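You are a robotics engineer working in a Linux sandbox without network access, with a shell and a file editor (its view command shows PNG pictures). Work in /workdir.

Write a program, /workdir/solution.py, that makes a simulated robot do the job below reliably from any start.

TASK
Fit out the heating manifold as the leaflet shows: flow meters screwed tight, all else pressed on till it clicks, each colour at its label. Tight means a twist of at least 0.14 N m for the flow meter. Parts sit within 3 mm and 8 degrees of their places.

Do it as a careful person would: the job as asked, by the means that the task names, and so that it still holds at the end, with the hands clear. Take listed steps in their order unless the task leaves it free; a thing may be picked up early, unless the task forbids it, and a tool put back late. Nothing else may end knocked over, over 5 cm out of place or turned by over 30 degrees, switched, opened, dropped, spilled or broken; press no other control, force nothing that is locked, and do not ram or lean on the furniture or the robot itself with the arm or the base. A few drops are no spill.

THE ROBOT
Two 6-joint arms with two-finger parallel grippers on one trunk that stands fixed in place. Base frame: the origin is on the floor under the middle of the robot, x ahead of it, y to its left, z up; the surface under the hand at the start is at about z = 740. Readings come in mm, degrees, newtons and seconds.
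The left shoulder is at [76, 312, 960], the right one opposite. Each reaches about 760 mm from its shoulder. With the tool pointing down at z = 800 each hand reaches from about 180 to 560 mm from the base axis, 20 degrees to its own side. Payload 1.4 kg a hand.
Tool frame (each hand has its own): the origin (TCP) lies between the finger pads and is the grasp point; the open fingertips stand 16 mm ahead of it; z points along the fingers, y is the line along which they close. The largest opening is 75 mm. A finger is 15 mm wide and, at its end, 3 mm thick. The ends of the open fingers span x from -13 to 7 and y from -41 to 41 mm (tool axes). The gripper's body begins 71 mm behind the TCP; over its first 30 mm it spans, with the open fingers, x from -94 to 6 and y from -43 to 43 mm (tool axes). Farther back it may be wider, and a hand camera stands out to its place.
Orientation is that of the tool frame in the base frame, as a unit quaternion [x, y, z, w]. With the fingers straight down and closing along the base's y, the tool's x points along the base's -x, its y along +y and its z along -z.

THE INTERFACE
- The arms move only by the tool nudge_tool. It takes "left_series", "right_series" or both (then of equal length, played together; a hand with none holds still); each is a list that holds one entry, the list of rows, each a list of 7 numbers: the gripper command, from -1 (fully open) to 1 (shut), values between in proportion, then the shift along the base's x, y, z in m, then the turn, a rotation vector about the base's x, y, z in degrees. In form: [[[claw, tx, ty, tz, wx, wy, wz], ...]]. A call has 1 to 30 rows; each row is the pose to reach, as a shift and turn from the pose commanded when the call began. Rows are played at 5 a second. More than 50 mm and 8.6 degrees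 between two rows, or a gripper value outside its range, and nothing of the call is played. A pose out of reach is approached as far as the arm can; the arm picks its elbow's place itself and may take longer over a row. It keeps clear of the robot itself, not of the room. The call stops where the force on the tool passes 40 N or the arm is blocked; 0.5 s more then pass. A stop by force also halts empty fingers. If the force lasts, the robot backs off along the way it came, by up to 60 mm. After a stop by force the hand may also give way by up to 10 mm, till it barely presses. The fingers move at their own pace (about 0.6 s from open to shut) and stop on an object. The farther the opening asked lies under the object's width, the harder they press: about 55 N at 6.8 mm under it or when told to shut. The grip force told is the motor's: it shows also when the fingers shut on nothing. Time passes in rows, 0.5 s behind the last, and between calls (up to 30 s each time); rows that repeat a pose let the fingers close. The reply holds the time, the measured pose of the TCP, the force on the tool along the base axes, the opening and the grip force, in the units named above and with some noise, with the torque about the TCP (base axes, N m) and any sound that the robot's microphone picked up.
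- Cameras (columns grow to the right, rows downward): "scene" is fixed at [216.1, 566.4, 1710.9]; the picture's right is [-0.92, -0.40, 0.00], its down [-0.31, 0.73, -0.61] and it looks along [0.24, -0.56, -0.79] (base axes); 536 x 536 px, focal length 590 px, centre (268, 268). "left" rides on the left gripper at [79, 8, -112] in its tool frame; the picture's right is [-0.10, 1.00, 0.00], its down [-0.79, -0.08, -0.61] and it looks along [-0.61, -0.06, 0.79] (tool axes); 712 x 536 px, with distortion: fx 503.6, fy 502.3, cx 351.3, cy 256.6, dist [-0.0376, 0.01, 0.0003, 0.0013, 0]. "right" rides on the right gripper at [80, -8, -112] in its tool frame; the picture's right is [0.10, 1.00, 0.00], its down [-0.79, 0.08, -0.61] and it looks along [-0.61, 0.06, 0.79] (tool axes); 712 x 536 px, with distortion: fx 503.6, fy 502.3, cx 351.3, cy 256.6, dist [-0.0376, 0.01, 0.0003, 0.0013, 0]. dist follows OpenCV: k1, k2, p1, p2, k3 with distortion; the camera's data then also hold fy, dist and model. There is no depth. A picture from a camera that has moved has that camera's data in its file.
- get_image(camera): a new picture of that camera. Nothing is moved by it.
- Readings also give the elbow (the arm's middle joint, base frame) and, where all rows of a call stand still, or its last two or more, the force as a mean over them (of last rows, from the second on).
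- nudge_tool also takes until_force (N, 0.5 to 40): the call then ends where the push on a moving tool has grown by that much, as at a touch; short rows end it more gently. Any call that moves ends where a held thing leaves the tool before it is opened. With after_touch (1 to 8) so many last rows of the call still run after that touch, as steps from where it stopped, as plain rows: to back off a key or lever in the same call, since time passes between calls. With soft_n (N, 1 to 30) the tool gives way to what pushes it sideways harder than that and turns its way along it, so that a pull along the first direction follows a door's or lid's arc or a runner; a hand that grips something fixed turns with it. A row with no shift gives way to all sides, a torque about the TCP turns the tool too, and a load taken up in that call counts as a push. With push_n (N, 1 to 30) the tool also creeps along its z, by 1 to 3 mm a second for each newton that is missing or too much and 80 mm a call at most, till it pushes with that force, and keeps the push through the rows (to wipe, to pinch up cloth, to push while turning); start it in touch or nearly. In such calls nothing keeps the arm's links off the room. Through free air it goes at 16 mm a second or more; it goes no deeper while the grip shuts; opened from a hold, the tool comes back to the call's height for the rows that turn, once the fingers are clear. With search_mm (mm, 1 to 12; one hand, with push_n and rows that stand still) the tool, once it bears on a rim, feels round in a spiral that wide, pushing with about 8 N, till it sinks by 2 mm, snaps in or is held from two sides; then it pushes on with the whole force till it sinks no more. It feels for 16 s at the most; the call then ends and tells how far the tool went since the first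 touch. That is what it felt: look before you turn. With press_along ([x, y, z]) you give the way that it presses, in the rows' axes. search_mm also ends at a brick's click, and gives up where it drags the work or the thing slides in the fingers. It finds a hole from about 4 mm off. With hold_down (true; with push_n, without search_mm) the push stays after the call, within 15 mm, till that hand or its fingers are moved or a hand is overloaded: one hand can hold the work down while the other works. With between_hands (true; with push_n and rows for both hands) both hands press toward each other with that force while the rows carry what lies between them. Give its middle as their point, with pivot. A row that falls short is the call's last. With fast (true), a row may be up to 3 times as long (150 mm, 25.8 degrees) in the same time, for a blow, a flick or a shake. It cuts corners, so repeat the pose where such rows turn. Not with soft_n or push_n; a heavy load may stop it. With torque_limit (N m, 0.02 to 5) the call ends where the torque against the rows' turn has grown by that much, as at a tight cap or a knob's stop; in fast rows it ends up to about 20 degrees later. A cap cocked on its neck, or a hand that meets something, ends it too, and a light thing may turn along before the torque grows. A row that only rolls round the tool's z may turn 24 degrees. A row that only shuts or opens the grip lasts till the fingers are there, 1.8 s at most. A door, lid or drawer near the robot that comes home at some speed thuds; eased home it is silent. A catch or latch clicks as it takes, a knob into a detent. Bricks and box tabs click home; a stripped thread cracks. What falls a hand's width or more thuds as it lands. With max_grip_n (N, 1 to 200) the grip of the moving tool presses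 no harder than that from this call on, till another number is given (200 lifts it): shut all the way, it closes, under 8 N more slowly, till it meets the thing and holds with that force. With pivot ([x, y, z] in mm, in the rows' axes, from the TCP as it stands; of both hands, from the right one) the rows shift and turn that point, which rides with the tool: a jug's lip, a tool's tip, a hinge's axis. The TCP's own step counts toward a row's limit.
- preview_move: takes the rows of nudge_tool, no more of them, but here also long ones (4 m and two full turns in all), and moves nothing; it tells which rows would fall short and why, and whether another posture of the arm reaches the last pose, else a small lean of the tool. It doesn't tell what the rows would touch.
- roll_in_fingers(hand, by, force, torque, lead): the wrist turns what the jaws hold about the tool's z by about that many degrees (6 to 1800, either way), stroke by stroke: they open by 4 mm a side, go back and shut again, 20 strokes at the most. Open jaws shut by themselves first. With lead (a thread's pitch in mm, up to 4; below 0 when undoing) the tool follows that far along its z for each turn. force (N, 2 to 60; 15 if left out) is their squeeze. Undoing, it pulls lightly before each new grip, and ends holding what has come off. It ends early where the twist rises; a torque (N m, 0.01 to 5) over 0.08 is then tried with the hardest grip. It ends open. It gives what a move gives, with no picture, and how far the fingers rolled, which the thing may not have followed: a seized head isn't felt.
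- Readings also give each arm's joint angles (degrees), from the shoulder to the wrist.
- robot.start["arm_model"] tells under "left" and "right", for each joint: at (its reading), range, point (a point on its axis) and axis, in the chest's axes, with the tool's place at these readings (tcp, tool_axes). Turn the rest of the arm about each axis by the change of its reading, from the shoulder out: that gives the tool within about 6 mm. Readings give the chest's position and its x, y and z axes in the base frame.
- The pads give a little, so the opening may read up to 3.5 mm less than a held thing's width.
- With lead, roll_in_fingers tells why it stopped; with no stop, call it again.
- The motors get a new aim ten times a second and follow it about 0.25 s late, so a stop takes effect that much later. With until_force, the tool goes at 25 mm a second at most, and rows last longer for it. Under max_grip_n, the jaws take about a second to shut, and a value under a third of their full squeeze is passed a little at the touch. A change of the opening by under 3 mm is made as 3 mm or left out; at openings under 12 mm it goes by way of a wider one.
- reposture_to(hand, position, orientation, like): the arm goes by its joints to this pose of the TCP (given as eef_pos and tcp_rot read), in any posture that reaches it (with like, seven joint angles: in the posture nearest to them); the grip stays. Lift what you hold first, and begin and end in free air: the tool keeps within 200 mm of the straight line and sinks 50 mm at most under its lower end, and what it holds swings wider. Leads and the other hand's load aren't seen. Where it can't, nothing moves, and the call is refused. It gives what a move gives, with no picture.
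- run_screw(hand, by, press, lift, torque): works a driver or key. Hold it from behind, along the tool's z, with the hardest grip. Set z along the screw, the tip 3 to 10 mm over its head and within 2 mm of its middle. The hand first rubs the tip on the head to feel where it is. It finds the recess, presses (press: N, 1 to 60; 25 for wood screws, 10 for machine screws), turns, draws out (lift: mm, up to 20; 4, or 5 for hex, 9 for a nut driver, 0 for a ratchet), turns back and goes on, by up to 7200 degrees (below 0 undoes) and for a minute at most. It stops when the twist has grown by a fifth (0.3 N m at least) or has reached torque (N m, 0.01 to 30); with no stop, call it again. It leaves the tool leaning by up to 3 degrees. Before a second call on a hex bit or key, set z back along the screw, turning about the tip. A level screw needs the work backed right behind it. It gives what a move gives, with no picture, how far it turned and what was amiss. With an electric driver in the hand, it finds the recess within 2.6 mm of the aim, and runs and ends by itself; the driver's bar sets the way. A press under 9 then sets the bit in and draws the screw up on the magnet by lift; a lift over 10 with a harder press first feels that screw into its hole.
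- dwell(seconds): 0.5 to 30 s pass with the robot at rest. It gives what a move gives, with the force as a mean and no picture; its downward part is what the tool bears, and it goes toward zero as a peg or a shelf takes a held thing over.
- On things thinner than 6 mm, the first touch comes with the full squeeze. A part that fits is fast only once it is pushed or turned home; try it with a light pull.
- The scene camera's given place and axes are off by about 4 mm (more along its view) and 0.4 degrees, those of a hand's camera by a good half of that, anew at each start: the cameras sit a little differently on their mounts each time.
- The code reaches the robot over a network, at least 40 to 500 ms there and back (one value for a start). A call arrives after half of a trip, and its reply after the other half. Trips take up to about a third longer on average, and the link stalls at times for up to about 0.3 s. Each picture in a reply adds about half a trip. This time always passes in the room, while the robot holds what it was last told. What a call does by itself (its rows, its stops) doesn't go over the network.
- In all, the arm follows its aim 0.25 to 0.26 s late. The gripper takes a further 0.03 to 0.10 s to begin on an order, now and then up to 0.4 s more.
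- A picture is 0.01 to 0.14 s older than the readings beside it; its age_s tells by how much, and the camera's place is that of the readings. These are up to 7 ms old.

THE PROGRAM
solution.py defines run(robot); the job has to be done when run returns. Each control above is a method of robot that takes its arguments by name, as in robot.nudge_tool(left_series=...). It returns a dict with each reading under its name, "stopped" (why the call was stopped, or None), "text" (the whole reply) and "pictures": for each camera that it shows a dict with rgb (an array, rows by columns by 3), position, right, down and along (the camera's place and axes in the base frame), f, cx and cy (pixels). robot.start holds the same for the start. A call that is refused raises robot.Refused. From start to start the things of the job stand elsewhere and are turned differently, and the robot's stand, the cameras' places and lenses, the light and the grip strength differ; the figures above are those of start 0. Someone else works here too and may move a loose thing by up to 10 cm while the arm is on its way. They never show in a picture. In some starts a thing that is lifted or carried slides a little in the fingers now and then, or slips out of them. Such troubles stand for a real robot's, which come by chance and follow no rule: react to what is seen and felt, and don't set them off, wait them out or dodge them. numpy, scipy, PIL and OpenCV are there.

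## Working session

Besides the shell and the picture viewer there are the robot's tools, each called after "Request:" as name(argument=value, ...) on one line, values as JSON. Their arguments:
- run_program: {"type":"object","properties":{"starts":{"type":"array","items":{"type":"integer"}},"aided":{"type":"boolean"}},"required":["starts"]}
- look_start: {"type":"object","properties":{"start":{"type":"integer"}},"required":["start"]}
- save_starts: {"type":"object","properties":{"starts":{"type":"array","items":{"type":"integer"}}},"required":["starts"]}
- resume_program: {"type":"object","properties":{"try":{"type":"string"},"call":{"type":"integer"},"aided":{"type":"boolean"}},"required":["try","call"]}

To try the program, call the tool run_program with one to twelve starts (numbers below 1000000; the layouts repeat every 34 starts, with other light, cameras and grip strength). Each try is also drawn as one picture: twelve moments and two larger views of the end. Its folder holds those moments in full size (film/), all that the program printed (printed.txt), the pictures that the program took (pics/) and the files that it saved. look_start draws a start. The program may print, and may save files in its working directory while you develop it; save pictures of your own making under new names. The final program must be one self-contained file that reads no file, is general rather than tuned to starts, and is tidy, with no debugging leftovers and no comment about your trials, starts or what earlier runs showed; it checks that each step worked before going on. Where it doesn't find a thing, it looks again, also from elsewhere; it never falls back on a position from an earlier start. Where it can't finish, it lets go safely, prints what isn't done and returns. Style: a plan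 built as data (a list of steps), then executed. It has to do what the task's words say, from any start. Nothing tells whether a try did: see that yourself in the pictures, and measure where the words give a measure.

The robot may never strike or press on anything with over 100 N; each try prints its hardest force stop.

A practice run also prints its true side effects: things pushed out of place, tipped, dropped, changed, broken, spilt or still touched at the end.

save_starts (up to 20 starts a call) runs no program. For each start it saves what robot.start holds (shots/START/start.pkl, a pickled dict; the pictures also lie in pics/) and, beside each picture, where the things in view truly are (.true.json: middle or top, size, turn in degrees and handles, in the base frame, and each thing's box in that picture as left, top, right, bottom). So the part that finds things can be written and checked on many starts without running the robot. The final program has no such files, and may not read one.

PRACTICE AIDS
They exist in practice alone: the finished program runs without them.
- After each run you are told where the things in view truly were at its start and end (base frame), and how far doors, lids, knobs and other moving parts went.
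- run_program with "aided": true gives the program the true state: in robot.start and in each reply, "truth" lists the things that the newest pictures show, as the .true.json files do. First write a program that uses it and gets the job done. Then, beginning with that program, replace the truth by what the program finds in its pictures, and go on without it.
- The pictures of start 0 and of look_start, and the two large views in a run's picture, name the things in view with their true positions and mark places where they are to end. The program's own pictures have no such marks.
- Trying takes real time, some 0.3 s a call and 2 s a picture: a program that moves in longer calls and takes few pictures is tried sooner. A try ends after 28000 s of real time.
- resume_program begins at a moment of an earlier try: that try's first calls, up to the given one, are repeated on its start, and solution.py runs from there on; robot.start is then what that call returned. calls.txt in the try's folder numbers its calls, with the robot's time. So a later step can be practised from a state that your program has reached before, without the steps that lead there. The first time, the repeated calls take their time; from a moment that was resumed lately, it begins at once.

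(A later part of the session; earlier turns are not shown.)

View /workdir/tmp/a.png

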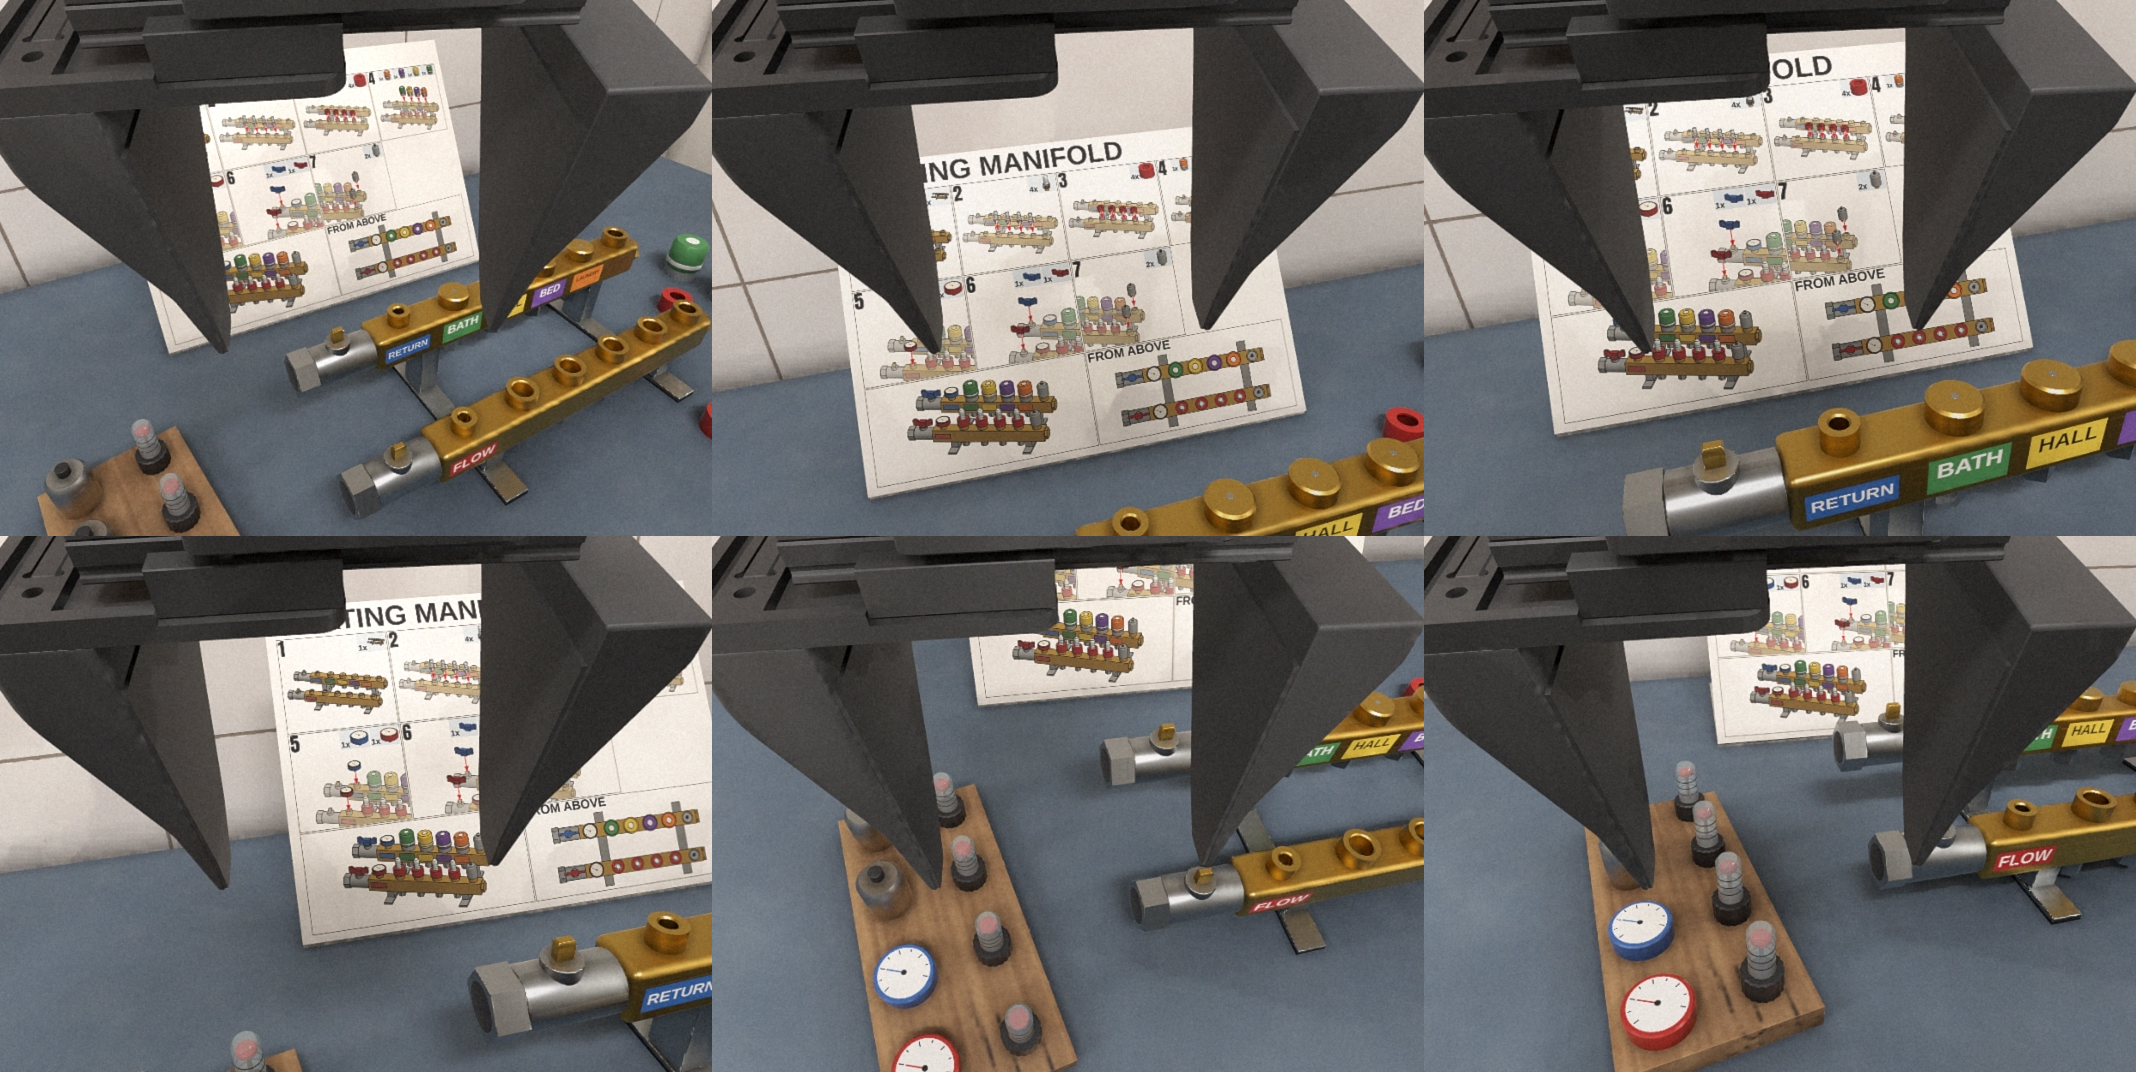

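```bash
cd /workdir; cat > kin.py <<'E'
import numpy as np
from scipy.spatial.transform import Rotation as Rot
def rot(axis,deg): return Rot.from_rotvec(np.asarray(axis,float)*np.radians(deg)).as_matrix()
DOWN=np.diag([-1.,1,-1])
def orient(yaw=0,pitch=0,roll=0):
    return Rot.from_euler('ZYX',[yaw,-pitch,roll],degrees=True).as_matrix()@DOWN
def fk_model(m,q):
    p=np.array(m['tcp'],float);R=np.array(m['tool_axes']).T
    for i in range(6,-1,-1):
        a=np.array(m['axis'][i])
        if not a.any(): continue
        Q=rot(a/np.linalg.norm(a),q[i]-m['at'][i]);c=np.array(m['point'][i])
        p=c+Q@(p-c);R=Q@R
    return p,R
def zero_model(m):
    out=[]
    for j in range(7):
        p=np.array(m['point'][j],float);ax=np.array(m['axis'][j],float)
        for i in range(j-1,-1,-1):
            a=np.array(m['axis'][i])
            if not a.any(): continue
            Q=rot(a/np.linalg.norm(a),-m['at'][i]);c=np.array(m['point'][i])
            p=c+Q@(p-c);ax=Q@ax
        out.append((p,ax))
    return out,fk_model(m,np.zeros(7))
E
python3 - <<'E'
import pickle,numpy as np,json,cv2,itertools
from kin import *
from scipy.optimize import least_squares
np.set_printoptions(precision=2,suppress=True,linewidth=150)
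for s in (0,1,2):
  d=pickle.load(open(f'shots/{s}/start.pkl','rb'))
  for side in('left','right'):
    o,(p,R)=zero_model(d['arm_model'][side])
    if s==0:
        for x in o: print(x)
    print(side,p,R.round(3).tolist())
    c=d['pictures'][side];Rt=Rot.from_quat(d[side+'_tcp_rot']).as_matrix()
    print('  cam',Rt.T@(c['position']-d[side+'_eef_pos']),(Rt.T@np.c_[c['right'],c['down'],c['along']]).T.round(3).tolist(),c['f'],c['fy'],c['cx'],c['cy'],c['dist'])
names=set()
for s in range(34):
    for c in ['scene','left','right']:
        for t in json.load(open(f'shots/{s}/pics/000_{c}.true.json'))['things']:
            names.add((t['name'],tuple(t['size']),tuple(t['foot_top_z']),tuple(t.keys())))
for n in sorted(names): print(n)
E
```

```text
(array([ 60. , 300. , -40.9]), array([ 0.,  0., -1.]))
(array([ 80.01, 299.95,  -0.  ]), array([0., 1., 0.]))
(array([ 80.01, 299.95,  -0.  ]), array([0., 0., 0.]))
(array([ 80.04, 299.98, 263.97]), array([ 0.,  1., -0.]))
(array([ 20.  , 299.98, 508.96]), array([ 0.,  1., -0.]))
(array([-19.45, 299.98, 583.03]), array([-1.,  0.,  0.]))
(array([ 20.  , 264.74, 583.04]), array([0., 1., 0.]))
left [ 64.05 133.72 583.02] [[1.0, 0.0, -0.0], [-0.0, -0.0, -1.0], [-0.0, 1.0, -0.0]]
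  cam [  79.47    7.81 -112.6 ] [[-0.096, 0.995, 0.0], [-0.789, -0.075, -0.61], [-0.607, -0.059, 0.792]] 503.6 502.3 351.3 256.6 [-0.04  0.01  0.    0.    0.  ]
(array([  60. , -300. ,  -40.9]), array([0., 0., 1.]))
(array([  79.95, -299.95,   -0.  ]), array([-0.,  1.,  0.]))
(array([  79.95, -299.95,   -0.  ]), array([0., 0., 0.]))
(array([  79.98, -300.  ,  264.  ]), array([-0.,  1., -0.]))
(array([  19.95, -299.97,  508.97]), array([-0.,  1., -0.]))
(array([ -19.59, -300.04,  582.96]), array([1., 0., 0.]))
(array([  19.91, -264.74,  582.96]), array([-0.,  1.,  0.]))
right [  63.9  -133.72  582.95] [[1.0, 0.0, -0.0], [0.0, 0.0, 1.0], [0.0, -1.0, 0.0]]
  cam [  78.79   -7.36 -112.62] [[0.098, 0.995, -0.0], [-0.788, 0.077, -0.611], [-0.608, 0.06, 0.792]] 503.6 502.3 351.3 256.6 [-0.04  0.01  0.    0.    0.  ]
left [ 64.1  133.74 582.95] [[1.0, 0.0, 0.0], [0.0, -0.0, -1.0], [-0.0, 1.0, -0.0]]
  cam [  79.7     7.99 -113.  ] [[-0.1, 0.995, -0.0], [-0.787, -0.079, -0.612], [-0.609, -0.061, 0.791]] 503.6 502.3 351.3 256.6 [-0.04  0.01  0.    0.    0.  ]
right [  63.93 -133.72  583.02] [[1.0, -0.0, 0.0], [-0.0, -0.0, 1.0], [-0.0, -1.0, -0.0]]
  cam [  79.98   -7.82 -112.96] [[0.095, 0.995, 0.001], [-0.787, 0.076, -0.612], [-0.609, 0.057, 0.791]] 503.6 502.3 351.3 256.6 [-0.04  0.01  0.    0.    0.  ]
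left [ 64.04 133.7  582.92] [[1.0, -0.0, 0.0], [0.0, -0.0, -1.0], [0.0, 1.0, -0.0]]
  cam [  79.02    8.11 -113.35] [[-0.099, 0.995, -0.001], [-0.787, -0.079, -0.611], [-0.608, -0.059, 0.792]] 503.6 502.3 351.3 256.6 [-0.04  0.01  0.    0.    0.  ]
right [  64.08 -133.66  583.04] [[1.0, 0.0, 0.0], [-0.0, 0.0, 1.0], [-0.0, -1.0, 0.0]]
  cam [  78.95   -7.27 -113.73] [[0.097, 0.995, -0.001], [-0.788, 0.076, -0.611], [-0.608, 0.06, 0.792]] 503.6 502.3 351.3 256.6 [-0.04  0.01  0.    0.    0.  ]
('air vent', (32.0, 31.0, 57.0), (747.0, 804.0), ('name', 'centre', 'size', 'yaw', 'tilt', 'foot_top_z'))
('air vent', (32.0, 31.0, 57.0), (747.0, 804.0), ('name', 'centre', 'size', 'yaw', 'tilt', 'foot_top_z', 'box'))
('flow meter', (26.0, 25.0, 60.0), (747.0, 807.0), ('name', 'centre', 'size', 'yaw', 'tilt', 'foot_top_z'))
('flow meter', (26.0, 25.0, 60.0), (747.0, 807.0), ('name', 'centre', 'size', 'yaw', 'tilt', 'foot_top_z', 'box'))
('lock collar', (34.0, 34.0, 21.0), (740.0, 761.0), ('name', 'centre', 'size', 'yaw', 'tilt', 'foot_top_z'))
('lock collar', (34.0, 34.0, 21.0), (740.0, 761.0), ('name', 'centre', 'size', 'yaw', 'tilt', 'foot_top_z', 'box'))
('pipe thermometer', (40.0, 39.0, 25.0), (747.0, 772.0), ('name', 'centre', 'size', 'yaw', 'tilt', 'foot_top_z'))
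('pipe thermometer', (40.0, 39.0, 25.0), (747.0, 772.0), ('name', 'centre', 'size', 'yaw', 'tilt', 'foot_top_z', 'box'))
('valve head', (42.0, 41.0, 52.0), (740.0, 792.0), ('name', 'centre', 'size', 'yaw', 'tilt', 'foot_top_z'))
('valve head', (42.0, 41.0, 52.0), (740.0, 792.0), ('name', 'centre', 'size', 'yaw', 'tilt', 'foot_top_z', 'box'))
('wing handle', (56.0, 15.0, 24.0), (740.0, 764.0), ('name', 'centre', 'size', 'yaw', 'tilt', 'foot_top_z'))
('wing handle', (56.0, 15.0, 24.0), (740.0, 764.0), ('name', 'centre', 'size', 'yaw', 'tilt', 'foot_top_z', 'box'))
```

```bash
cd /workdir; cat >> kin.py <<'E'

def Ry(d): return rot([0,1,0],d)
def Rz(d): return rot([0,0,1],d)
def Rx(d): return rot([1,0,0],d)
def fk(side,q,frames=False):
    """q: six joint angles (reading order without the dummy)."""
    s=1 if side=='left' else -1
    R=Rz(-s*q[0]);p=np.array([60,300*s,960.])+R@[20,0,0];F=[p]
    R=R@Ry(q[1]);p=p+R@[0,0,264];F.append(p)
    R=R@Ry(q[2]);p=p+R@[-60,0,245];F.append(p)
    R=R@Ry(q[3]);p=p+R@[0,0,74];F.append(p)
    R=R@Rx(-s*(q[4]-90))@Rz(-s*q[5]*1.0)
    p=p+R@[44.0,0,166.3]
    return (p,R,F) if frames else (p,R)
def q6(r,side):
    q=r[side+'_joint angles'];return np.array([q[0],q[1],q[3],q[4],q[5],q[6]],float)
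def project(c,P):
    X=(np.atleast_2d(P)-c['position'])@np.c_[c['right'],c['down'],c['along']]
    x,y=X[:,0]/X[:,2],X[:,1]/X[:,2]
    if 'dist' in c:
        k1,k2,p1,p2,k3=c['dist'];r2=x*x+y*y;m=1+k1*r2+k2*r2*r2
        x,y=x*m+2*p1*x*y+p2*(r2+2*x*x),y*m+p1*(r2+2*y*y)+2*p2*x*y
    return np.c_[c['cx']+c['f']*x,c['cy']+c.get('fy',c['f'])*y]
E
python3 - <<'E'
import pickle,numpy as np,json,cv2,itertools
from kin import *
from scipy.optimize import least_squares
np.set_printoptions(precision=2,suppress=True,linewidth=150)
for s in (0,2,8):
  d=pickle.load(open(f'shots/{s}/start.pkl','rb'))
  for side in('left','right'):
    a=d['arm_model'][side]['at'];q=np.array(a)[[0,1,3,4,5,6]]
    p,R=fk(side,q);print(p-d[side+'_eef_pos'],Rot.from_matrix(R@Rot.from_quat(d[side+'_tcp_rot']).as_matrix().T).as_rotvec(degrees=True))
# box centres vs projection
for s in range(12):
  d=pickle.load(open(f'shots/{s}/start.pkl','rb'))
  for side in('scene','left','right'):
    c=d['pictures'][side]
    T=[t for t in json.load(open(f'shots/{s}/pics/000_{side}.true.json'))['things'] if 'box' in t]
    E=[]
    for t in T:
        b=t['box'];E.append(np.array([(b[0]+b[2])/2,(b[1]+b[3])/2])-project(c,t['centre'])[0])
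    if E: print(s,side,len(E),np.median(E,0))
E
```

```text
[ 0.05  0.01 -0.09] [0.   0.03 0.02]
[-0.01 -0.   -0.11] [ 0.03 -0.02 -0.08]
[ 0.18 -0.13 -0.02] [ 0.04  0.08 -0.11]
[-0.29 -0.22  0.13] [-0.01  0.09 -0.06]
[ 0.13 -0.    0.22] [ 0.   -0.02 -0.03]
[-0.05 -0.24 -0.11] [ 0.05 -0.07 -0.06]
0 scene 16 [-1.65 -0.44]
0 left 4 [33.82  2.79]
0 right 9 [-2.49 -1.95]
1 scene 15 [1.96 2.22]
1 left 4 [-11.16  -9.44]
1 right 9 [ 32.91 -29.4 ]
2 scene 16 [0.31 2.84]
2 left 10 [ 38.69 -24.92]
2 right 10 [-20.26   1.08]
3 scene 16 [-1.74 -2.27]
3 left 5 [-13.77 -40.9 ]
3 right 10 [-24.16  10.66]
4 scene 16 [1.3  1.53]
4 left 2 [-14.93   0.02]
4 right 9 [3.14 3.35]
5 scene 15 [-1.81 -3.79]
5 left 3 [-11.67 -47.21]
5 right 10 [-14.49  -2.76]
6 scene 16 [3.08 0.26]
6 left 3 [-1.66  0.33]
6 right 10 [-24.3   14.22]
7 scene 16 [-2.15 -3.79]
7 left 5 [20.86  6.54]
7 right 9 [  9.02 -13.45]
8 scene 14 [-8.51  0.21]
8 left 2 [-12.09   2.75]
8 right 8 [ 6.4  11.57]
9 scene 16 [-1.44  1.21]
9 left 2 [-0.38  2.93]
9 right 10 [-9.38 11.46]
10 scene 15 [-1.14 -2.69]
10 left 4 [-7.9 14. ]
10 right 9 [-20.16   0.63]
11 scene 16 [1.19 5.3 ]
11 left 5 [50.92 26.4 ]
11 right 9 [-11.62  16.22]
```

```bash
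cd /workdir; python3 - <<'E'
import pickle,numpy as np,json,cv2,itertools
from kin import *
from scipy.optimize import least_squares
np.set_printoptions(precision=1,suppress=True,linewidth=170,floatmode='fixed')
def pts(t):
    c=np.array(t['centre']);z0,z1=t['foot_top_z'];sx,sy,_=t['size'];a=np.linspace(0,2*np.pi,24)
    r=sx/2
    if t['name']=='lock collar': prof=[(r,z0),(r,z1)]
    else: prof=[(18,z0),(21,z0+15),(20.5,z0+42),(16,z1)]
    return np.array([[c[0]+rr*np.cos(x),c[1]+rr*np.sin(x),z] for rr,z in prof for x in a])
A=[]
for s in range(34):
    d=pickle.load(open(f'shots/{s}/start.pkl','rb'));side='right'
    c=d['pictures'][side];tp=np.array(d[side+'_eef_pos']);Rt=Rot.from_quat(d[side+'_tcp_rot']).as_matrix()
    T=[t for t in json.load(open(f'shots/{s}/pics/000_{side}.true.json'))['things'] if 'box' in t and t['name'] in('lock collar','valve head')]
    def res(x):
        Q=Rot.from_rotvec(Rt@x[3:],degrees=True).as_matrix();cc=dict(c)
        cc['position']=tp+Rt@x[:3]+Q@(c['position']-tp)
        for k in('right','down','along'): cc[k]=Q@c[k]
        E=[]
        for t in T:
            u=project(cc,pts(t));E+=list(np.r_[u.min(0),u.max(0)]-t['box'])
        return np.array(E)
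    r=least_squares(res,np.zeros(6),loss='soft_l1');r=least_squares(res,r.x,loss='cauchy')
    print(s,len(T),'tool-frame dp',r.x[:3],'rot',r.x[3:],'med',np.median(abs(r.fun)).round(2))
    if len(T)>=6:A.append(r.x)
A=np.array(A);print(A.mean(0),A.std(0));print(np.corrcoef(A.T))
E
```

```text
0 7 tool-frame dp [-2.2 -6.0  6.5] rot [ 0.5 -1.2 -2.8] med 0.55
1 7 tool-frame dp [  0.8 -12.7   9.9] rot [-1.0 -5.0  4.8] med 0.57
2 8 tool-frame dp [ 2.0 -0.3  3.4] rot [-2.9 -0.0 -1.6] med 0.36
3 8 tool-frame dp [-1.3  3.7  4.6] rot [-3.2  2.0 -1.2] med 0.49
4 7 tool-frame dp [ 3.7 -3.8  5.8] rot [-1.2 -0.3  1.0] med 0.57
5 8 tool-frame dp [ 1.4 -2.3  1.7] rot [-0.8 -1.0 -3.0] med 0.5
6 8 tool-frame dp [-5.2  4.9  5.2] rot [-3.5  3.2 -0.1] med 0.49
7 7 tool-frame dp [-1.4 -8.7  5.1] rot [-2.1 -2.1  1.7] med 0.47
8 5 tool-frame dp [  7.0 -12.0   8.9] rot [ 1.0  0.9 -2.3] med 0.68
9 8 tool-frame dp [ 1.9 -4.6  7.4] rot [-0.2  0.4 -2.5] med 0.56
10 7 tool-frame dp [-2.0  3.8  5.8] rot [-4.3  0.2  0.4] med 0.36
11 7 tool-frame dp [-0.7 -0.4 13.6] rot [-0.6  1.0 -2.3] med 0.55
12 7 tool-frame dp [-0.3  0.6  7.6] rot [-0.3  2.2 -2.0] med 0.45
13 7 tool-frame dp [ -1.3 -10.7   5.8] rot [-2.5 -1.9 -0.4] med 0.51
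14 7 tool-frame dp [-0.0 -7.8  9.3] rot [-2.2 -1.6 -1.5] med 0.54
15 8 tool-frame dp [-4.6  5.9 13.4] rot [-3.0 -0.5 -0.7] med 0.53
16 8 tool-frame dp [ 2.1 -8.0  6.7] rot [-2.3 -2.7  0.2] med 0.65
17 8 tool-frame dp [-0.5 -3.1  9.5] rot [-2.6 -1.0  2.1] med 0.39
18 8 tool-frame dp [-1.3 -2.1  9.8] rot [-1.9 -1.6 -1.5] med 0.65
19 8 tool-frame dp [  0.7 -10.5   8.2] rot [-2.0 -2.9  0.1] med 0.54
20 8 tool-frame dp [ 6.4 -7.8  5.9] rot [ 0.7 -1.0 -1.5] med 0.44
21 8 tool-frame dp [1.9 0.6 5.3] rot [-0.6 -0.9  0.2] med 0.52
22 7 tool-frame dp [-3.1  3.1 10.4] rot [-3.2  2.2  3.1] med 0.42
23 8 tool-frame dp [2.5 4.8 6.9] rot [-1.4  3.0  1.1] med 0.57
24 7 tool-frame dp [ 1.4 -4.1  5.0] rot [-1.9 -2.4  0.9] med 0.45
25 7 tool-frame dp [ 1.8 -8.7  7.4] rot [ 0.8 -4.3 -1.3] med 0.42
26 7 tool-frame dp [-0.3  9.2 14.6] rot [-4.8  3.7 -2.7] med 0.49
27 8 tool-frame dp [  3.8 -11.3   7.8] rot [ 0.3 -3.4  1.7] med 0.68
28 8 tool-frame dp [-1.1  0.7  6.8] rot [-3.4  0.7 -2.8] med 0.64
29 7 tool-frame dp [  1.8 -13.0   4.8] rot [-0.3 -4.9 -2.9] med 0.5
30 7 tool-frame dp [ 3.3 -7.8  4.7] rot [ 0.1 -1.5  0.2] med 0.53
31 8 tool-frame dp [ 1.2 -3.4  5.5] rot [-1.0 -3.1 -2.3] med 0.29
32 8 tool-frame dp [2.3 2.5 5.0] rot [-1.5  0.5 -3.0] med 0.53
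33 8 tool-frame dp [0.3 2.7 3.4] rot [-1.0  1.0 -4.7] med 0.54
[ 0.4 -2.9  7.1 -1.6 -0.7 -0.7] [2.4 5.9 2.9 1.4 2.2 2.0]
[[ 1.0 -0.4 -0.3  0.6 -0.3 -0.0]
 [-0.4  1.0  0.2 -0.6  0.9 -0.2]
 [-0.3  0.2  1.0 -0.2  0.2  0.2]
 [ 0.6 -0.6 -0.2  1.0 -0.5 -0.1]
 [-0.3  0.9  0.2 -0.5  1.0 -0.2]
 [-0.0 -0.2  0.2 -0.1 -0.2  1.0]]
```

```bash
cd /workdir; cat >> kin.py <<'E'
LO=np.array([-148,-88,14,-88,2,-118.]);HI=np.array([173,118,175,88,178,118.])
def ik(side,p,R):
    s=1 if side=='left' else -1
    w=np.asarray(p,float)-R@[44.0,0,166.3]-[60,300*s,960.]
    a=np.degrees(np.arctan2(w[1],w[0]))
    e=Rot.from_matrix(Rz(-a)@R).as_euler('YXZ',degrees=True)
    t=e[0]%360
    r=np.hypot(w[0],w[1])-20-74*np.sin(np.radians(t));h=w[2]-74*np.cos(np.radians(t))
    d=np.hypot(r,h);l2=np.hypot(60,245)
    c=(d*d-264**2-l2**2)/(2*264*l2)
    if abs(c)>1: return None
    b=np.arccos(c)
    q2=np.degrees(np.arctan2(r,h)-np.arctan2(l2*np.sin(b),264+l2*np.cos(b)))
    q3=np.degrees(b+np.arctan2(60,245))
    q=np.array([-s*a,q2,q3,t-q2-q3,90-s*e[1],-s*e[2]])
    return q if (q>=LO).all() and (q<=HI).all() else None
E
python3 - <<'E'
from kin import *
import pickle
rng=np.random.default_rng(1)
q=np.array([10,30,70,60,80,30.]);print(ik('left',*fk('left',q)),ik('right',*fk('right',q)))
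plan={}
for side,s in(('left',1),('right',-1)):
    P=[]
    while len(P)<45:
        if s==1: tgt=np.array([rng.uniform(450,640),rng.uniform(-120,280),790])
        else: tgt=np.array([rng.uniform(450,640),rng.uniform(-380,20),790])
        R=orient(rng.uniform(-60,60)-s*20,rng.uniform(-25,35),rng.uniform(-12,12))
        v=R@np.array([-0.33,-0.04*s,0.94]);cam=tgt-v*rng.uniform(200,330)
        p=cam-R@[79,8*s,-112]
        q=ik(side,p,R)
        if q is None or q[2]<30 or abs(q[5])>108 or abs(q[3])>82 or p[2]<885 or p[0]>640 or cam[2]<920 or p[0]<280: continue
        P.append((p,R,q))
    # greedy order
    cur=np.array([-30,5,93,81,90,-30.]);O=[]
    while P:
        i=int(np.argmin([abs(x[2]-cur).max() for x in P]));O.append(P.pop(i));cur=O[-1][2]
    plan[side]=[o[2].round(1).tolist() for o in O]
pickle.dump(plan,open('tmp/plan.pkl','wb'))
src=open('kin.py').read()+f'\nPLAN={plan!r}\n'+'''
import pickle
class Arm:
    def __init__(s,robot,side):
        s.r=robot;s.side=side;s.q=q6(robot.start,side);s.g=-1;s.home=s.q.copy()
    def goq(s,q,**kw):
        q=np.array(q,float);p0,R0=fk(s.side,s.q);p1,R1=fk(s.side,q)
        n=int(max(2,np.ceil(np.linalg.norm(p1-p0)/30),np.ceil(abs(q-s.q).max()/4),np.ceil(np.degrees(Rot.from_matrix(R1@R0.T).magnitude())/6)))
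        Q=[s.q+(q-s.q)*k/n for k in range(1,n+1)]+[q,q]
        while Q:
            p0,R0=fk(s.side,s.q);rows=[]
            for x in Q[:30]:
                p,R=fk(s.side,x);p[2]=max(p[2],880);rows.append([s.g,*((p-p0)/1000),*Rot.from_matrix(R@R0.T).as_rotvec(degrees=True)])
            r=s.r.nudge_tool(**{s.side+'_series':[rows]},**kw);s.q=Q[:30][-1];Q=Q[30:]
        return r
def run(robot):
    log=[]
    for side in('left','right'):
        A=Arm(robot,side)
        for q in PLAN[side]:
            q0=A.q.copy();r=A.goq(q);pic=robot.get_image(camera=side)['pictures'][side]
            print(side,np.round(q6(r,side)-q,1),np.round(np.array(q)-q0),r['stopped'],r[side+'_mean force'])
            r=dict(r);r.pop('truth',None)
            log.append(dict(side=side,cmd=np.array(q),prev=q0,r=r,pic=pic))
        A.goq(A.home)
    pickle.dump(log,open('log.pkl','wb'))
'''
open('solution.py','w').write(src)
E
```

```text
[10. 30. 70. 60. 80. 30.] [10. 30. 70. 60. 80. 30.]
```

Request:
run_program(starts=[0,1,3])

```text
start 0: the program ran to its end; ended at 232 s after 182 calls; force stops 0; side effects: none; picture: runs/005_start0/film.png
truly, at the start (base frame, mm): flow meter middle [422.0, 259.0, 777.0], turned -80.0 degrees; flow meter middle [483.0, 270.0, 777.0], turned -80.0 degrees; flow meter middle [544.0, 280.0, 777.0], turned -80.0 degrees; flow meter middle [606.0, 291.0, 777.0], turned -80.0 degrees; lock collar middle [400.0, -180.0, 750.0], turned -90.0 degrees; lock collar middle [424.0, -331.0, 750.0], turned -72.0 degrees; lock collar middle [683.0, -230.0, 750.0], turned -86.0 degrees; lock collar middle [538.0, -306.0, 750.0], turned -100.0 degrees; valve head middle [583.0, -385.0, 766.0], turned -91.0 degrees; valve head middle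 [334.0, -349.0, 766.0], turned -51.0 degrees; valve head middle [752.0, -348.0, 766.0], turned -75.0 degrees; valve head middle [515.0, -382.0, 766.0], turned -92.0 degrees; pipe thermometer middle [412.0, 319.0, 759.0], turned -80.0 degrees; pipe thermometer middle [473.0, 329.0, 759.0], turned -80.0 degrees; wing handle middle [464.0, -430.0, 752.0], turned -82.0 degrees; wing handle middle [513.0, -481.0, 752.0], turned -79.0 degrees
truly, at the end (base frame, mm): flow meter middle [422.0, 259.0, 777.0], turned -80.0 degrees; flow meter middle [483.0, 270.0, 777.0], turned -80.0 degrees; flow meter middle [544.0, 280.0, 777.0], turned -80.0 degrees; flow meter middle [606.0, 291.0, 777.0], turned -80.0 degrees; lock collar middle [400.0, -180.0, 750.0], turned -90.0 degrees; lock collar middle [424.0, -331.0, 750.0], turned -72.0 degrees; lock collar middle [683.0, -230.0, 750.0], turned -86.0 degrees; lock collar middle [538.0, -306.0, 750.0], turned -100.0 degrees; valve head middle [583.0, -385.0, 766.0], turned -91.0 degrees; valve head middle [334.0, -349.0, 766.0], turned -51.0 degrees; valve head middle [752.0, -348.0, 766.0], turned -75.0 degrees; valve head middle [515.0, -382.0, 766.0], turned -92.0 degrees; pipe thermometer middle [412.0, 319.0, 759.0], turned -80.0 degrees; pipe thermometer middle [473.0, 329.0, 759.0], turned -80.0 degrees; wing handle middle [464.0, -430.0, 752.0], turned -82.0 degrees; wing handle middle [513.0, -481.0, 752.0], turned -79.0 degrees
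[ 20.   6. -11.  15.  16.  18.] None [-1.98, -0.93, -0.47]
right [-0.3 -1.2  1.2  0.8  0.5  0.9] [ 15.   2.   0.  -5.  -5. -17.] None [-1.51, -1.23, -0.01]
right [ 0.2  1.  -0.7  1.1  0.7  0.8] [-14.  -6.   9. -11.  -8. -12.] None [1.87, 0.64, 0.11]
right [ 0.2  0.9  1.3 -0.9  0.6  0.6] [-19.  -3.  -6.   9. -13. -14.] None [-0.2, -0.1, -1.34]
right [ 0.1 -1.   1.2 -0.9 -0.6 -0.6] [ 18.  17. -16.  12.  20.  22.] None [-2.15, -0.9, -0.78]
right [ 0.3 -0.9  0.9 -0.6  0.7 -0.4] [ -9.   1. -13.  20. -13.   5.] None [-2.58, -0.95, -0.68]
right [ 0.1 -0.3  0.4  0.7 -0.6 -0.7] [-12.  -0.   0. -11.   9.  11.] None [-0.91, -0.35, -0.22]
right [ 0.1 -1.4  1.2 -0.9  0.8  0.8] [ -8.   9. -11.  14. -13.  -4.] None [-3.13, -0.3, -0.81]
right [-0.3 -1.1  0.2  0.9 -0.5  1. ] [  3.   4.   1. -10.   4. -21.] None [-1.99, 0.01, -0.23]
right [-0.2 -1.2  1.1 -0.7  0.5  0.9] [  8.  10. -15.   2.  -8. -17.] None [-3.65, -0.4, -1.09]
right [ 0.  -1.   0.5 -0.5  0.8  0.8] [-8.  2. -3.  4. -7. -4.] None [-3.96, -0.16, -0.51]
right [ 0.1 -1.   1.  -0.7  0.5  0.7] [-10.   0.  -2.   5.  -6. -15.] None [-3.55, 0.96, -1.07]
right [ 0.   1.7  1.  -0.5 -0.4 -0.5] [14. -5. -0.  2. 16. 30.] None [-0.14, 0.07, -1.34]
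right [ 0.1 -1.3 -0.7 -0.6 -0.7 -0.7] [-6.  3.  3. 14.  4.  4.] None [0.35, -0.34, 0.36]
right [-0.3  1.1 -0.6  0.5 -0.8 -0.8] [ 15. -20.  20. -10.   2.   2.] None [2.68, 0.61, 0.8]
right [-0.2  1.3 -0.8  0.8 -0.6  0.9] [11. -6. 10. -7.  7. -8.] None [2.58, 0.92, 0.61]
right [-0.3 -1.4  1.5  0.5  0.7  0.7] [  2.  27. -31. -11. -20.   0.] None [-2.68, -1.28, -0.64]
right [ 0.4  1.4  1.  -0.8  0.6 -0.5] [-3. -6. -0. 20. -0.  4.] None [-0.21, 0.01, -1.29]
right [-0.2 -1.6  1.5 -0.9 -0.9 -0.8] [ 19.  13. -17.   3.  30.  41.] None [-3.14, -3.2, -1.17]
right [-0.4  1.2 -0.3  0.4 -0.1 -0.8] [  0. -11.  11.  -5.  -1.  20.] None [3.08, 1.98, 1.21]
right [-0.3 -0.7  0.6 -1.1 -0.9 -0.6] [ 0.  2. -1.  6.  6.  4.] None [-0.45, -0.84, -0.25]
right [ 0.   1.6 -0.6  0.5  0.6  0.6] [-31. -10.  20.  -8.  -4. -18.] None [3.24, 0.74, 0.57]
right [-0.3  1.4 -0.7  0.7 -1.  -0.7] [  7.  -5.  18. -12.   8.  10.] None [2.22, 1.03, 0.21]
right [ 0.   1.3 -0.3 -0.9 -0.7  0.6] [20. -7.  0.  3. -0. -6.] None [1.53, 1.6, 0.07]
right [ 0.2 -1.2  1.   0.9  0.7  1.1] [-24.  13.  -7. -28. -44. -66.] None [-2.75, -0.59, -0.17]
right [ 0.   1.1 -0.7 -1.  -0.6  1. ] [-24. -19.  12.  17.   4. -32.] None [2.33, -0.26, 0.11]
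right [ 0.1 -1.2  1.2 -0.7  0.5  0.9] [-11.  19. -32.  34. -10. -46.] None [-2.91, 1.54, -1.0]

start 1: the program ran to its end; ended at 262 s after 182 calls; force stops 0; side effects: none; picture: runs/005_start1/film.png
truly, at the start (base frame, mm): flow meter middle [393.0, 236.0, 777.0], turned -85.0 degrees; flow meter middle [455.0, 242.0, 777.0], turned -85.0 degrees; flow meter middle [516.0, 248.0, 777.0], turned -85.0 degrees; flow meter middle [578.0, 253.0, 777.0], turned -85.0 degrees; lock collar middle [292.0, -206.0, 750.0], turned -122.0 degrees; lock collar middle [500.0, -304.0, 750.0], turned -64.0 degrees; lock collar middle [586.0, -301.0, 750.0], turned -104.0 degrees; lock collar middle [641.0, -330.0, 750.0], turned -93.0 degrees; valve head middle [574.0, -386.0, 766.0], turned -78.0 degrees; valve head middle [378.0, -403.0, 766.0], turned -102.0 degrees; valve head middle [688.0, -400.0, 766.0], turned -60.0 degrees; valve head middle [496.0, -374.0, 766.0], turned -66.0 degrees; pipe thermometer middle [387.0, 296.0, 759.0], turned -85.0 degrees; pipe thermometer middle [449.0, 302.0, 759.0], turned -85.0 degrees; wing handle middle [471.0, -465.0, 752.0], turned -79.0 degrees; wing handle middle [574.0, -483.0, 752.0], turned -123.0 degrees
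truly, at the end (base frame, mm): flow meter middle [393.0, 236.0, 777.0], turned -85.0 degrees; flow meter middle [455.0, 242.0, 777.0], turned -85.0 degrees; flow meter middle [516.0, 248.0, 777.0], turned -85.0 degrees; flow meter middle [578.0, 253.0, 777.0], turned -85.0 degrees; lock collar middle [292.0, -206.0, 750.0], turned -122.0 degrees; lock collar middle [500.0, -304.0, 750.0], turned -64.0 degrees; lock collar middle [586.0, -301.0, 750.0], turned -104.0 degrees; lock collar middle [641.0, -330.0, 750.0], turned -93.0 degrees; valve head middle [574.0, -386.0, 766.0], turned -78.0 degrees; valve head middle [378.0, -403.0, 766.0], turned -102.0 degrees; valve head middle [688.0, -400.0, 766.0], turned -60.0 degrees; valve head middle [496.0, -374.0, 766.0], turned -66.0 degrees; pipe thermometer middle [387.0, 296.0, 759.0], turned -85.0 degrees; pipe thermometer middle [449.0, 302.0, 759.0], turned -85.0 degrees; wing handle middle [471.0, -465.0, 752.0], turned -79.0 degrees; wing handle middle [574.0, -483.0, 752.0], turned -123.0 degrees
9] [ 20.   6. -11.  15.  16.  18.] None [-2.22, -0.94, -1.07]
right [-0.2 -0.9  1.2  0.7  0.3  0.7] [ 15.   2.   0.  -5.  -5. -17.] None [-1.8, -1.52, -0.41]
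right [ 0.3  1.2 -0.8  1.1  0.5  0.6] [-14.  -6.   9. -11.  -8. -12.] None [2.04, 0.98, 0.28]
right [ 0.1  0.8  1.4 -1.2  0.5  0.5] [-19.  -3.  -6.   9. -13. -14.] None [-0.12, 0.2, -1.17]
right [-0.1 -1.   1.1 -0.9 -0.7 -0.8] [ 18.  17. -16.  12.  20.  22.] None [-2.04, -0.67, -0.76]
right [ 0.5 -0.9  1.  -0.9  0.8 -0.4] [ -9.   1. -13.  20. -13.   5.] None [-2.65, -0.62, -0.48]
right [ 0.2 -0.4  0.6  0.6 -0.8 -0.5] [-12.  -0.   0. -11.   9.  11.] None [-0.26, -0.13, 0.27]
right [ 0.3 -1.2  1.  -0.7  0.6  0.9] [ -8.   9. -11.  14. -13.  -4.] None [-2.86, 0.26, -1.17]
right [-0.3 -1.2 -0.2  0.7 -0.8  0.6] [  3.   4.   1. -10.   4. -21.] None [-0.56, -0.4, 0.48]
right [ 0.  -1.3  1.3 -0.1  0.5  0.7] [  8.  10. -15.   2.  -8. -17.] None [-3.69, -0.38, -0.67]
right [ 0.2 -1.4  0.9 -0.6  0.8  0.7] [-8.  2. -3.  4. -7. -4.] None [-4.3, -0.19, -1.07]
right [ 0.4 -1.2  0.9 -0.7  1.1  0.8] [-10.   0.  -2.   5.  -6. -15.] None [-3.9, 0.67, -0.84]
right [ 0.   2.   0.2 -0.4 -0.6 -0.8] [14. -5. -0.  2. 16. 30.] None [-0.09, 0.05, -0.88]
right [ 0.3 -1.4 -0.6 -0.7 -0.8 -0.5] [-6.  3.  3. 14.  4.  4.] None [0.44, -0.09, 0.76]
right [-0.1  1.  -0.4  0.5 -0.6 -0.5] [ 15. -20.  20. -10.   2.   2.] None [2.33, 0.55, 0.54]
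right [ 0.   1.1 -0.5  0.5 -0.6  0.8] [11. -6. 10. -7.  7. -8.] None [2.38, 0.95, 0.65]
right [-0.2 -0.8  0.6  1.3  0.7  0.5] [  2.  27. -31. -11. -20.   0.] None [-3.16, -1.44, -0.95]
right [ 0.4  1.3  1.3 -0.9  0.7 -0.8] [-3. -6. -0. 20. -0.  4.] None [-0.37, -0.1, -0.97]
right [-0.1 -1.2  0.8 -0.5 -0.9 -0.6] [ 19.  13. -17.   3.  30.  41.] None [-2.72, -2.77, -1.21]
right [-0.3  1.3 -0.1  0.4 -0.3 -0.8] [  0. -11.  11.  -5.  -1.  20.] None [2.69, 2.71, 1.46]
right [-0.3 -0.6  0.6 -1.  -1.1 -0.8] [ 0.  2. -1.  6.  6.  4.] None [-0.73, -1.11, -0.42]
right [0.  1.2 0.  0.2 0.9 0.5] [-31. -10.  20.  -8.  -4. -18.] None [3.14, 1.05, 0.48]
right [-0.3  1.2 -0.6  0.8 -1.  -0.8] [  7.  -5.  18. -12.   8.  10.] None [2.52, 0.66, -0.24]
right [ 0.5  1.7  0.3 -0.1 -0.6  1.3] [20. -7.  0.  3. -0. -6.] None [0.18, 0.56, -0.54]
right [ 0.3 -1.1  0.9  1.3  0.7  0.6] [-24.  13.  -7. -28. -44. -66.] None [-3.16, -0.63, -0.33]
right [ 0.4  1.1 -0.9 -0.9 -0.3  0.8] [-24. -19.  12.  17.   4. -32.] None [2.28, -0.23, 0.48]
right [ 0.3 -1.4  1.6 -1.   0.7  0.6] [-11.  19. -32.  34. -10. -46.] None [-3.13, 1.43, -1.26]

start 3: the program ran to its end; ended at 224 s after 182 calls; force stops 0; side effects: none; picture: runs/005_start3/film.png
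truly, at the start (base frame, mm): flow meter middle [343.0, 224.0, 777.0], turned -73.0 degrees; flow meter middle [402.0, 241.0, 777.0], turned -73.0 degrees; flow meter middle [462.0, 259.0, 777.0], turned -73.0 degrees; flow meter middle [521.0, 277.0, 777.0], turned -73.0 degrees; lock collar middle [344.0, -223.0, 750.0], turned -90.0 degrees; lock collar middle [449.0, -305.0, 750.0], turned -82.0 degrees; lock collar middle [547.0, -298.0, 750.0], turned -78.0 degrees; lock collar middle [715.0, -264.0, 750.0], turned -101.0 degrees; valve head middle [562.0, -397.0, 766.0], turned -81.0 degrees; valve head middle [417.0, -398.0, 766.0], turned -109.0 degrees; valve head middle [703.0, -358.0, 766.0], turned -87.0 degrees; valve head middle [488.0, -367.0, 766.0], turned -77.0 degrees; pipe thermometer middle [326.0, 281.0, 759.0], turned -73.0 degrees; pipe thermometer middle [385.0, 299.0, 759.0], turned -73.0 degrees; wing handle middle [501.0, -478.0, 752.0], turned -79.0 degrees; wing handle middle [614.0, -465.0, 752.0], turned -73.0 degrees
truly, at the end (base frame, mm): flow meter middle [343.0, 224.0, 777.0], turned -73.0 degrees; flow meter middle [402.0, 241.0, 777.0], turned -73.0 degrees; flow meter middle [462.0, 259.0, 777.0], turned -73.0 degrees; flow meter middle [521.0, 277.0, 777.0], turned -73.0 degrees; lock collar middle [344.0, -223.0, 750.0], turned -90.0 degrees; lock collar middle [449.0, -305.0, 750.0], turned -82.0 degrees; lock collar middle [547.0, -298.0, 750.0], turned -78.0 degrees; lock collar middle [715.0, -264.0, 750.0], turned -101.0 degrees; valve head middle [562.0, -397.0, 766.0], turned -81.0 degrees; valve head middle [417.0, -398.0, 766.0], turned -109.0 degrees; valve head middle [703.0, -358.0, 766.0], turned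 -87.0 degrees; valve head middle [488.0, -367.0, 766.0], turned -77.0 degrees; pipe thermometer middle [326.0, 281.0, 759.0], turned -73.0 degrees; pipe thermometer middle [385.0, 299.0, 759.0], turned -73.0 degrees; wing handle middle [501.0, -478.0, 752.0], turned -79.0 degrees; wing handle middle [614.0, -465.0, 752.0], turned -73.0 degrees
1. ] [ 20.   6. -11.  15.  16.  18.] None [-1.99, -1.19, -0.26]
right [-0.4 -0.9  0.5  0.9  0.6  0.8] [ 15.   2.   0.  -5.  -5. -17.] None [-1.64, -1.37, 0.32]
right [ 0.3  1.3 -1.1  1.   0.4  0.6] [-14.  -6.   9. -11.  -8. -12.] None [1.53, 1.12, -0.05]
right [ 0.5  1.2  1.1 -0.9  1.   0.8] [-19.  -3.  -6.   9. -13. -14.] None [-0.13, 0.08, -1.16]
right [-0.2 -1.2  1.4 -1.1 -0.8 -0.6] [ 18.  17. -16.  12.  20.  22.] None [-2.07, -1.2, -0.44]
right [ 0.4 -1.3  1.2 -0.8  0.6 -0.5] [ -9.   1. -13.  20. -13.   5.] None [-2.48, -0.7, -0.65]
right [ 0.3 -0.9  0.9  0.5 -0.5 -0.8] [-12.  -0.   0. -11.   9.  11.] None [-1.29, -0.39, -0.14]
right [ 0.3 -1.1  1.  -0.6  0.7  0.7] [ -8.   9. -11.  14. -13.  -4.] None [-2.94, 0.38, -0.9]
right [-0.5 -1.4  0.4  0.4 -0.5  0.9] [  3.   4.   1. -10.   4. -21.] None [-1.25, -0.1, 0.0]
right [-0.2 -1.1  0.5 -0.3  0.5  0.7] [  8.  10. -15.   2.  -8. -17.] None [-3.95, -0.14, -0.71]
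right [ 0.  -1.2  0.7 -0.6  0.6  0.6] [-8.  2. -3.  4. -7. -4.] None [-3.58, -0.06, -0.62]
right [ 0.3 -1.3  1.2 -1.   0.9  0.9] [-10.   0.  -2.   5.  -6. -15.] None [-2.65, 0.49, -0.32]
right [-0.3  1.4  0.9 -0.7 -0.6 -0.8] [14. -5. -0.  2. 16. 30.] None [1.08, -0.25, -0.63]
right [ 0.4 -1.4 -0.1 -0.9 -0.5 -0.6] [-6.  3.  3. 14.  4.  4.] None [0.54, -0.3, 0.88]
right [-0.2  1.2 -0.7  0.7 -0.5 -0.3] [ 15. -20.  20. -10.   2.   2.] None [2.08, 0.38, 0.65]
right [-0.3  1.6 -1.1  0.9 -0.6  0.7] [11. -6. 10. -7.  7. -8.] None [2.71, 1.24, 0.61]
right [-0.3 -1.2  0.9  1.   0.8  0.5] [  2.  27. -31. -11. -20.   0.] None [-3.12, -1.75, -1.15]
right [ 0.5  1.2  0.8 -1.   0.6 -0.5] [-3. -6. -0. 20. -0.  4.] None [0.7, 0.7, -0.38]
right [-0.2 -1.7  1.3 -0.9 -0.8 -1. ] [ 19.  13. -17.   3.  30.  41.] None [-2.2, -2.5, -0.54]
right [-0.4  1.6 -0.8  0.8  0.  -0.9] [  0. -11.  11.  -5.  -1.  20.] None [2.83, 2.36, 0.69]
right [-0.4 -0.3  0.1 -0.5 -0.9 -0.7] [ 0.  2. -1.  6.  6.  4.] None [-0.11, -0.41, 0.47]
right [ 0.   1.5 -0.5  0.4  0.6  0.5] [-31. -10.  20.  -8.  -4. -18.] None [2.83, 0.92, 0.77]
right [-0.4  1.6 -0.9  0.8 -0.8 -0.6] [  7.  -5.  18. -12.   8.  10.] None [2.87, 0.92, -0.01]
right [-0.1  1.7 -0.8 -0.2 -0.5  0.9] [20. -7.  0.  3. -0. -6.] None [1.07, 1.36, -0.2]
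right [ 0.3 -1.2  1.   1.1  0.8  0.8] [-24.  13.  -7. -28. -44. -66.] None [-3.05, -0.28, -0.07]
right [ 0.3  1.4 -0.7 -0.9 -0.6  0.8] [-24. -19.  12.  17.   4. -32.] None [2.13, -0.07, 0.5]
right [ 0.4 -1.3  1.2 -0.7  0.7  0.7] [-11.  19. -32.  34. -10. -46.] None [-3.16, 1.56, -1.43]
```

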